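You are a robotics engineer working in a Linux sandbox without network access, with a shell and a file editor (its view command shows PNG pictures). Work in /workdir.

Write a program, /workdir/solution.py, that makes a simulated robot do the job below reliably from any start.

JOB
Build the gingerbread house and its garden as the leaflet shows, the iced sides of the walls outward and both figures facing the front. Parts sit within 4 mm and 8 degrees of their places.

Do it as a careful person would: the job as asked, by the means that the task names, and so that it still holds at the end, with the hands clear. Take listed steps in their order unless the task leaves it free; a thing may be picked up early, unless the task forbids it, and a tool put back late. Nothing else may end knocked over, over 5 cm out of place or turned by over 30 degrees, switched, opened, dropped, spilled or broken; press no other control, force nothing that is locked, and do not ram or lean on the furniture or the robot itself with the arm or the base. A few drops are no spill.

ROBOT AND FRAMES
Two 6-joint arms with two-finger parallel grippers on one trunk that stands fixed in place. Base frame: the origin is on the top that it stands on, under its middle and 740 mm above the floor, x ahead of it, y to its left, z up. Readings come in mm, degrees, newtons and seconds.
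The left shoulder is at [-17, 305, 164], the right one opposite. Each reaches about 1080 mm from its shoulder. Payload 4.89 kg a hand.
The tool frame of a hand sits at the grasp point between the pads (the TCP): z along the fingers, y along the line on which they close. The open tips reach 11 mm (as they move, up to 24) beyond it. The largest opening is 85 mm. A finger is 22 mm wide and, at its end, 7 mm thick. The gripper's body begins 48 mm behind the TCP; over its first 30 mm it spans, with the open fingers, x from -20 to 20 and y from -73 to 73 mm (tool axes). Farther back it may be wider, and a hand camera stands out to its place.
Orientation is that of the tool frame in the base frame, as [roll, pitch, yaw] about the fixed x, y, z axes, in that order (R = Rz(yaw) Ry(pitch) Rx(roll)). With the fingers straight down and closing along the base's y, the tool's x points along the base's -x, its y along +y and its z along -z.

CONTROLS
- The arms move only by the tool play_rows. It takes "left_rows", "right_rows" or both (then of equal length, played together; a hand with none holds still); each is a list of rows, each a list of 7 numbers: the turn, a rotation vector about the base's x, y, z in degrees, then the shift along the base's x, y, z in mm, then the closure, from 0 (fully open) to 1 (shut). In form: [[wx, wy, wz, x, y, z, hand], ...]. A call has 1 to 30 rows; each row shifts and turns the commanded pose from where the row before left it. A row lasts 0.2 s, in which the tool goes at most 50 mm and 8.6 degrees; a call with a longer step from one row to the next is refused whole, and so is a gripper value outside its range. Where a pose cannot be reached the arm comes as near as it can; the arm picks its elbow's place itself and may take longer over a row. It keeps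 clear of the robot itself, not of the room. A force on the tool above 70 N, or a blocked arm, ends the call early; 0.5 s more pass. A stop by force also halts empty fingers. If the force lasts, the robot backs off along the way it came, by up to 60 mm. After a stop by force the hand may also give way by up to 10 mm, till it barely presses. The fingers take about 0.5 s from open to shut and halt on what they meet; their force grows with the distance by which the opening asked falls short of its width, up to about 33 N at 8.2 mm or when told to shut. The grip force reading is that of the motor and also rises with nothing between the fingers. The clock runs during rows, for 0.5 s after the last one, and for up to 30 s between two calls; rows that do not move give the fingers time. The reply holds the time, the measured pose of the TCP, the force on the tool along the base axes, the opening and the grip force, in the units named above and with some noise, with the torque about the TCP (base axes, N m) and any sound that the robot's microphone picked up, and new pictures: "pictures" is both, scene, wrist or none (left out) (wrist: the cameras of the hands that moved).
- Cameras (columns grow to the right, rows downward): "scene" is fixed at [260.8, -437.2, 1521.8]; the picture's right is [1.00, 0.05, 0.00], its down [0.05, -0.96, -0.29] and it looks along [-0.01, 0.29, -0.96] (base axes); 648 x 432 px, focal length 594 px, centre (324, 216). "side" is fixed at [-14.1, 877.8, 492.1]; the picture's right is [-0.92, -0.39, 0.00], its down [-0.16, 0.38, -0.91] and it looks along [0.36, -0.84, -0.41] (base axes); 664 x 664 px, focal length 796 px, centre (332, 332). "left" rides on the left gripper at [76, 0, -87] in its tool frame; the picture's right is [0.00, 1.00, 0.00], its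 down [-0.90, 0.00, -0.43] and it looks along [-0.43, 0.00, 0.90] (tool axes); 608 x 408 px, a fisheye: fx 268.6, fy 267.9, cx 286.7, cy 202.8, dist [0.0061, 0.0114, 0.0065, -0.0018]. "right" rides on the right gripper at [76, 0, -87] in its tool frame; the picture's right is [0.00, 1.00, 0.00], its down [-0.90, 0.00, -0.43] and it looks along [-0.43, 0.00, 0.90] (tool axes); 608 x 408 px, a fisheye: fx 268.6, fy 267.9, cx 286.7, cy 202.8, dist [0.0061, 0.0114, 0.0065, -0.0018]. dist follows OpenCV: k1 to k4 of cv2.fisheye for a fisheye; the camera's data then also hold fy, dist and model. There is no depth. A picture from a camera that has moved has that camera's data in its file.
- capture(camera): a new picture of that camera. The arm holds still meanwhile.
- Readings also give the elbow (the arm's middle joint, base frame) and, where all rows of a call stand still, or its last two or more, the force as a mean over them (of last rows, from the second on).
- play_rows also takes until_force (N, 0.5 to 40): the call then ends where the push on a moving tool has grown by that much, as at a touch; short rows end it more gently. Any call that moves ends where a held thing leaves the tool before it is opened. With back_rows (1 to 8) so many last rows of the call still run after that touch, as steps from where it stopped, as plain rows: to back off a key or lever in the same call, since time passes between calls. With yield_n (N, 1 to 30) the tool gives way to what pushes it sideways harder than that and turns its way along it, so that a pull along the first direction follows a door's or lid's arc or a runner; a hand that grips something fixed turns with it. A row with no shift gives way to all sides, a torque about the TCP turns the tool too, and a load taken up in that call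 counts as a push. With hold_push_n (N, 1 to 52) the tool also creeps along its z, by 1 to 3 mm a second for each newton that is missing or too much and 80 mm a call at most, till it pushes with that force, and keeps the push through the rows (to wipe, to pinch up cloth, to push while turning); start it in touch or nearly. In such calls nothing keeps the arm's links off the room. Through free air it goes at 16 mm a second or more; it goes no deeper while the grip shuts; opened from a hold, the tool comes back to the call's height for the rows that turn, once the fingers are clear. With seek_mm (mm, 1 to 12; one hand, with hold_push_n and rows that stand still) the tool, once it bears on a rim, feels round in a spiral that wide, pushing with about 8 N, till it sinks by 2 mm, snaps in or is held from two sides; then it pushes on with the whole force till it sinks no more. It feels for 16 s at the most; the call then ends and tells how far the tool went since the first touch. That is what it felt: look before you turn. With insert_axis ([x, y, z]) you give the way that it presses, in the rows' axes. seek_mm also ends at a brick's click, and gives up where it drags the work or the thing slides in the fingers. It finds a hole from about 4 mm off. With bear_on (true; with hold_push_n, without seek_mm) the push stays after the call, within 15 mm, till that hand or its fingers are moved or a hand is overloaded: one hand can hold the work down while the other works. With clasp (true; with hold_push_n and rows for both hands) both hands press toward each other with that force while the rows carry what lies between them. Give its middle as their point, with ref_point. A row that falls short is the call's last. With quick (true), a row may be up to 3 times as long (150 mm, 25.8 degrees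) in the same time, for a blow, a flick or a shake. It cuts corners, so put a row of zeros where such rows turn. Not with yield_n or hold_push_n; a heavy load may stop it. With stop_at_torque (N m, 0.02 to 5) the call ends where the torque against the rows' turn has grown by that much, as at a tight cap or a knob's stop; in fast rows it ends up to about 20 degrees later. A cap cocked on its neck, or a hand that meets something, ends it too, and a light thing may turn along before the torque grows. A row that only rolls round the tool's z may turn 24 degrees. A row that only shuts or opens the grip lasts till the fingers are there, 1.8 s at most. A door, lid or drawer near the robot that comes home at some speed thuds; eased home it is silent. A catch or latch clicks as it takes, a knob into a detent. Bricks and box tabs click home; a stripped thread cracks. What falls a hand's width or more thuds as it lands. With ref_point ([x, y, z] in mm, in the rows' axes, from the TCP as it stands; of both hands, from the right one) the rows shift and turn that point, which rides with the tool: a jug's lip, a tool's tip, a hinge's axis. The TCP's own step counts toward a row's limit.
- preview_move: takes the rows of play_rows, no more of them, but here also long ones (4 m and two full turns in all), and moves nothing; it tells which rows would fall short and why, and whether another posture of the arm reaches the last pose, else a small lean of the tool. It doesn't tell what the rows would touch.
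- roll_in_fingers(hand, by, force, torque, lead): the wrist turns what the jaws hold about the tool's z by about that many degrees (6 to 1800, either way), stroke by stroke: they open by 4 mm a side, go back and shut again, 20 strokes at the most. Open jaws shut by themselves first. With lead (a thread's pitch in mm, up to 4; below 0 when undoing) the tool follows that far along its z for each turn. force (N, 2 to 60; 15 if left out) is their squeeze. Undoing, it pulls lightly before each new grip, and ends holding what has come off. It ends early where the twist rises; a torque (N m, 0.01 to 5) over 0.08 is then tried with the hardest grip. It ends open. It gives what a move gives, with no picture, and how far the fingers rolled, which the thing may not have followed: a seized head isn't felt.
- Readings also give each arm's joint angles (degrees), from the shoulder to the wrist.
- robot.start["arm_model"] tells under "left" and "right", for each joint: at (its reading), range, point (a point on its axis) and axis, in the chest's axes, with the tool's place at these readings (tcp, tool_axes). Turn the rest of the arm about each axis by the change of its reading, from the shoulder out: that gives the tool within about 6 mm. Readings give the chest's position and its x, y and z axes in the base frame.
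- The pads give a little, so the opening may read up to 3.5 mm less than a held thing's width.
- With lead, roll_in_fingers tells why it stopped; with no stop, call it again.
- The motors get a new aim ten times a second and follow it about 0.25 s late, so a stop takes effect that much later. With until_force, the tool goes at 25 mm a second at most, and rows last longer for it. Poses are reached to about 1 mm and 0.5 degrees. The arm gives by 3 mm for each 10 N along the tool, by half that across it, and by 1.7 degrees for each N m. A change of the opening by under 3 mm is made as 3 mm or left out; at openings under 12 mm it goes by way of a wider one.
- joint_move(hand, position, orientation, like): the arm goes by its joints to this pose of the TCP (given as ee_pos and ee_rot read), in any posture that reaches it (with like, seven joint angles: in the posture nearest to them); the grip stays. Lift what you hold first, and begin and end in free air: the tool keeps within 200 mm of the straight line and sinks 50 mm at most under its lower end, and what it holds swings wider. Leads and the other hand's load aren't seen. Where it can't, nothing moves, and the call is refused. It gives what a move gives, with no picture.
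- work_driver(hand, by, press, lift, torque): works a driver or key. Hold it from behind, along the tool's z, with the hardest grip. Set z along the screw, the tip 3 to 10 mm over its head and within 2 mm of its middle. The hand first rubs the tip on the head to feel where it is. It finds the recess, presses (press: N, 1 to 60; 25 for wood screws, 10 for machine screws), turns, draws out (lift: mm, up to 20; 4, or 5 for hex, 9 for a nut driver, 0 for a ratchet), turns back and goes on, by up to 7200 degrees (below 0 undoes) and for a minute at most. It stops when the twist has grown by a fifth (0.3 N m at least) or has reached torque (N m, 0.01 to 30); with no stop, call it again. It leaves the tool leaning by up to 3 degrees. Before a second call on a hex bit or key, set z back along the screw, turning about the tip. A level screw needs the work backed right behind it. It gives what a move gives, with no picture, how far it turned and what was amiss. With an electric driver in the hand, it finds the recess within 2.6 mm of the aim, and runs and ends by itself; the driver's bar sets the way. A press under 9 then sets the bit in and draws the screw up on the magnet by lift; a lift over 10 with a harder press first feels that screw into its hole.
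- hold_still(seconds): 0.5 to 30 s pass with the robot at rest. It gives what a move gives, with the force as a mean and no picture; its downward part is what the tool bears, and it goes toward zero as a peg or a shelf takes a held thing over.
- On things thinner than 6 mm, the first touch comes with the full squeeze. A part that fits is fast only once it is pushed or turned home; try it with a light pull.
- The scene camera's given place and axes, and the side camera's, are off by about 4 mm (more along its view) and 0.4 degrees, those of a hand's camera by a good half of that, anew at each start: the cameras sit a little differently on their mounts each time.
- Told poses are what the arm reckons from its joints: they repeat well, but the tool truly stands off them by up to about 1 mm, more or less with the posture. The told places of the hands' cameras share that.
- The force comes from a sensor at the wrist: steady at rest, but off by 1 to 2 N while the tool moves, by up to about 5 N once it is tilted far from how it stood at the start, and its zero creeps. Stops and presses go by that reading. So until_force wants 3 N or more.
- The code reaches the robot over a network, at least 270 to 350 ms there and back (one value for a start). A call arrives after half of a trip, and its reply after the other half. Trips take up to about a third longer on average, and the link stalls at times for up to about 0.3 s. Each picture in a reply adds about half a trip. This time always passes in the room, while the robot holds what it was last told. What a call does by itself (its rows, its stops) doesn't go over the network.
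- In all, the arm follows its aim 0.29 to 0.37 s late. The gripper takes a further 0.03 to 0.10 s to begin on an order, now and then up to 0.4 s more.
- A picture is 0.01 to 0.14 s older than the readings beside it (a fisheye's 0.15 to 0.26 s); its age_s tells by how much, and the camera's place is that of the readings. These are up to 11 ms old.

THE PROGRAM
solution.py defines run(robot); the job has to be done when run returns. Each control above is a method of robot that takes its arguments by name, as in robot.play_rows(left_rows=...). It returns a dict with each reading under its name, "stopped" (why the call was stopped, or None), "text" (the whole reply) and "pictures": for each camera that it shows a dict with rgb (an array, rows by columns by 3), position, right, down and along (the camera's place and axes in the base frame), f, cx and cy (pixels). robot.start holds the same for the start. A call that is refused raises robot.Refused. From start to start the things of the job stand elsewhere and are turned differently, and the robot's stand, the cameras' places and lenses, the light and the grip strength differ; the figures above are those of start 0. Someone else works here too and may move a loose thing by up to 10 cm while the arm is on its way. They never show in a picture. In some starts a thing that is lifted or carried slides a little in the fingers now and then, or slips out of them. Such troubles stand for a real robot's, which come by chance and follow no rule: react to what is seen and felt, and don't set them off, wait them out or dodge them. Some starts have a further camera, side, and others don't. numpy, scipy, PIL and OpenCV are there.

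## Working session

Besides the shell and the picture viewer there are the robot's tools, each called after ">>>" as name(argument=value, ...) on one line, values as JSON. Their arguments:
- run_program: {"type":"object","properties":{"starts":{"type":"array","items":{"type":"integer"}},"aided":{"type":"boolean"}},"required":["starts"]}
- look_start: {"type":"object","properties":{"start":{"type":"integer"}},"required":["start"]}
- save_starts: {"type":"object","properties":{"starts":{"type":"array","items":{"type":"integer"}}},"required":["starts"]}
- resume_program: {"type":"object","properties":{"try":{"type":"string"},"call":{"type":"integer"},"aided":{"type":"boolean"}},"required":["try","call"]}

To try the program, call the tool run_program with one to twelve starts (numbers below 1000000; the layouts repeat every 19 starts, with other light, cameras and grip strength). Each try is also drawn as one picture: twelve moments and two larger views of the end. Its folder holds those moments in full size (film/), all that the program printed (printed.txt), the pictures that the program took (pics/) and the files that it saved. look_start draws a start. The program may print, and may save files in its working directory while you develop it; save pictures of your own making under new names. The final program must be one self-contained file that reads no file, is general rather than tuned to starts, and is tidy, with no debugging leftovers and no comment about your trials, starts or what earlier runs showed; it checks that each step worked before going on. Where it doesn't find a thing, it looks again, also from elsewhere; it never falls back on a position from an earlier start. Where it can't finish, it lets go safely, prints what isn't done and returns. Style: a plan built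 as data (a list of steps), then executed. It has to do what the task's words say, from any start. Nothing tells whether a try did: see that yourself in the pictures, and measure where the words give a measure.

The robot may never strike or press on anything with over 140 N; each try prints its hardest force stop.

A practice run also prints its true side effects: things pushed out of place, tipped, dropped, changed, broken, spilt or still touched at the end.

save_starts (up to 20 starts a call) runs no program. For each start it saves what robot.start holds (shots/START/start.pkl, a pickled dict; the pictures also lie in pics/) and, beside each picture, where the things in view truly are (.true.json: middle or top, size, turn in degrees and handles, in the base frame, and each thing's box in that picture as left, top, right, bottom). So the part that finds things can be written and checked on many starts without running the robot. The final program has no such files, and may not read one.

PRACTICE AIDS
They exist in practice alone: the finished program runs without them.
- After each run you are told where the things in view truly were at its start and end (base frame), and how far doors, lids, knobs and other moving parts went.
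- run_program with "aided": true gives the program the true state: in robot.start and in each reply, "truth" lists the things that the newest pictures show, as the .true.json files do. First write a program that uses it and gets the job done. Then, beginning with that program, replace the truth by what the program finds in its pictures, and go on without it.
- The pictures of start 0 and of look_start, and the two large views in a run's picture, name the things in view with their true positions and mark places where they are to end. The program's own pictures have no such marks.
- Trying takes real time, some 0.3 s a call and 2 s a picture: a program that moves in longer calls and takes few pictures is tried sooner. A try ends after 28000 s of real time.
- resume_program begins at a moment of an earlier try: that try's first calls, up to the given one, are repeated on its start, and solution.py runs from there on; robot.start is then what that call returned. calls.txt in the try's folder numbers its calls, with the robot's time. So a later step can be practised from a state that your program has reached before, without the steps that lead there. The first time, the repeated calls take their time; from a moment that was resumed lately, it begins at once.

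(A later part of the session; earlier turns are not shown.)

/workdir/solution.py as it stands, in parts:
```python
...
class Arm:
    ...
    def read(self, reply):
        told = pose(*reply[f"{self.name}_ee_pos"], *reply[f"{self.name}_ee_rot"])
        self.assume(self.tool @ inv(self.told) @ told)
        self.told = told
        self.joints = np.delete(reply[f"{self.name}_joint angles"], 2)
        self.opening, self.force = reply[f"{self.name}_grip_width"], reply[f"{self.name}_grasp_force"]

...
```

View /workdir/tmp/a.png

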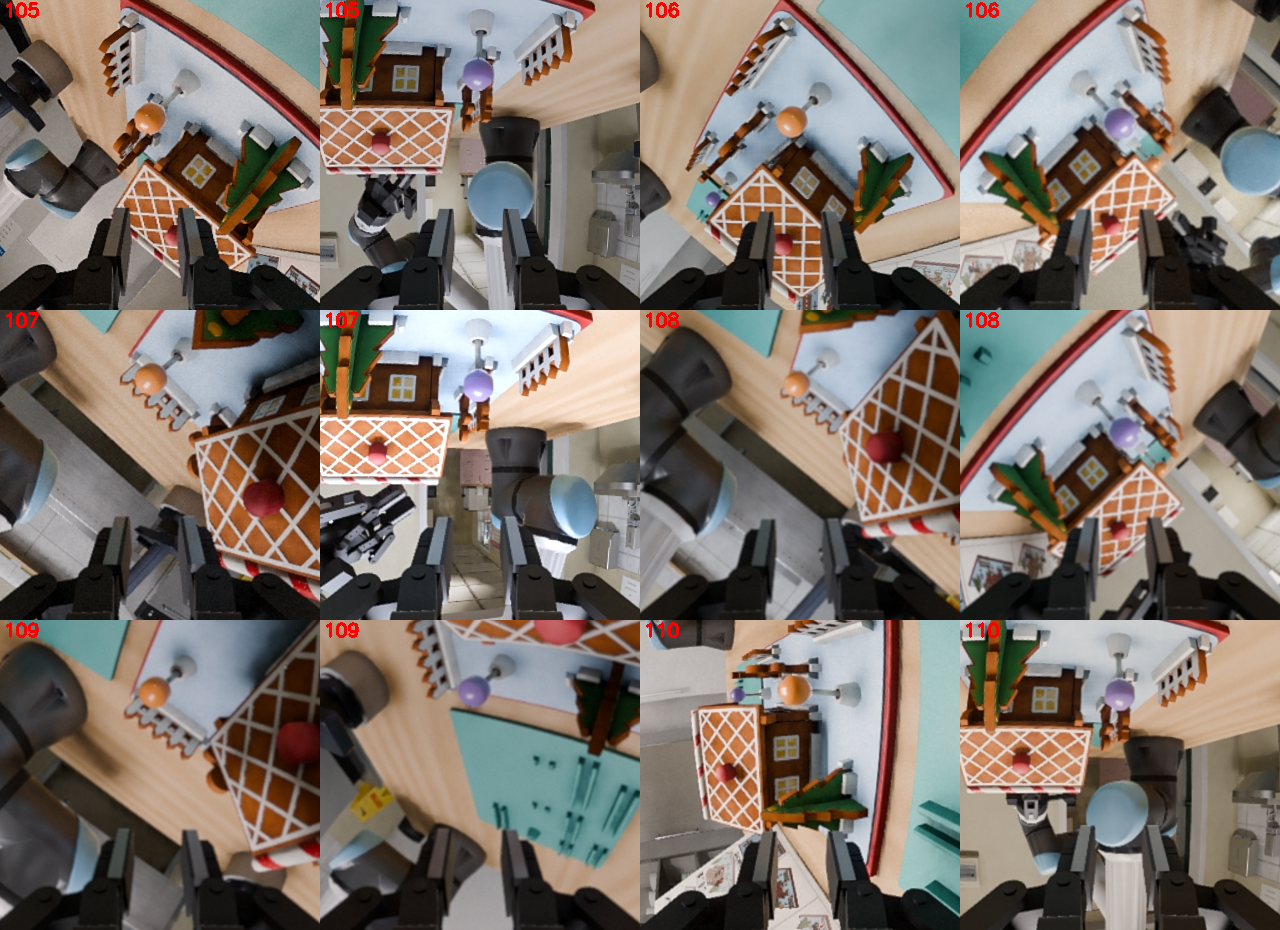

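View /workdir/tmp/b.png

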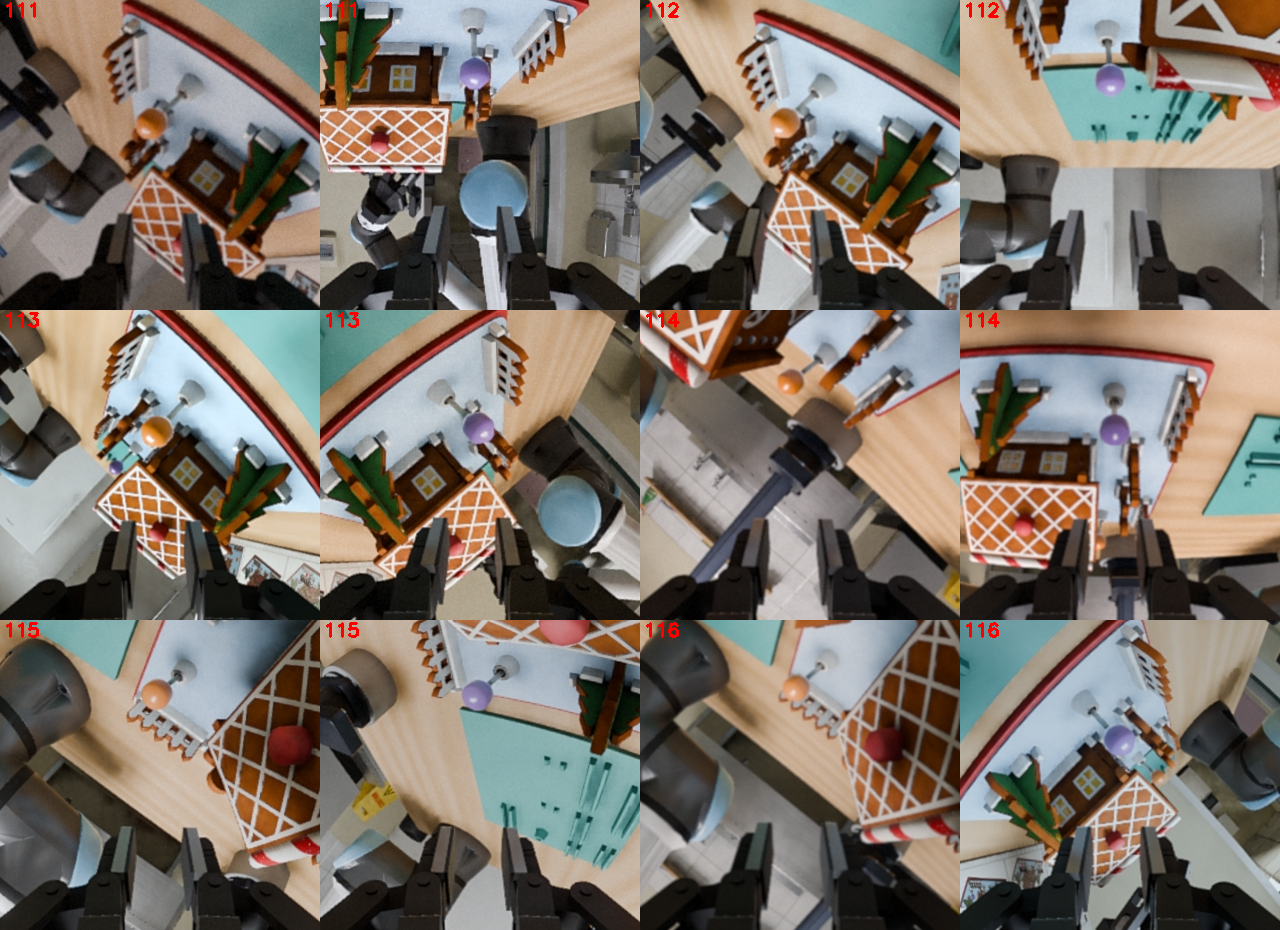

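```bash
cd /workdir && md5sum solution.py && wc -l solution.py && python3 -c "import ast;ast.parse(open('solution.py').read());print('parses')" && grep -nE "truth|open\(|pickle|np\.load|imread|imwrite" solution.py | head -20; sed -n 1,30p solution.py
```

```text
c587457c423771f9fa093aaabbff2cd3  solution.py
2371 solution.py
parses
"""Builds the gingerbread house and its garden.

PLAN lists the steps of the leaflet, each with a kind of part, its place on the board and its way there. The program
keeps a model of all that stands on the table and fits it to the pictures of the hands' cameras. For each step it
picks the arm and the grip that suit both the part and its place, measures how the part sits in the fingers, sets it
down by sight and touch, and looks at the outcome. After a setback it surveys the table anew and goes on from there.
"""
import collections
import contextlib
import functools
import itertools
import math
from dataclasses import dataclass

import cv2
import numpy as np
from scipy.spatial import ConvexHull
from scipy.spatial.transform import Rotation

# ----------------------------------------------------------------------------
# Poses (4 x 4 matrices, mm and degrees)
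# ----------------------------------------------------------------------------


def pose(x=0.0, y=0.0, z=0.0, roll=0.0, pitch=0.0, yaw=0.0):
    T = np.eye(4)
    T[:3, :3] = Rotation.from_euler("xyz", [roll, pitch, yaw], degrees=True).as_matrix()
    T[:3, 3] = x, y, z
    return T
```

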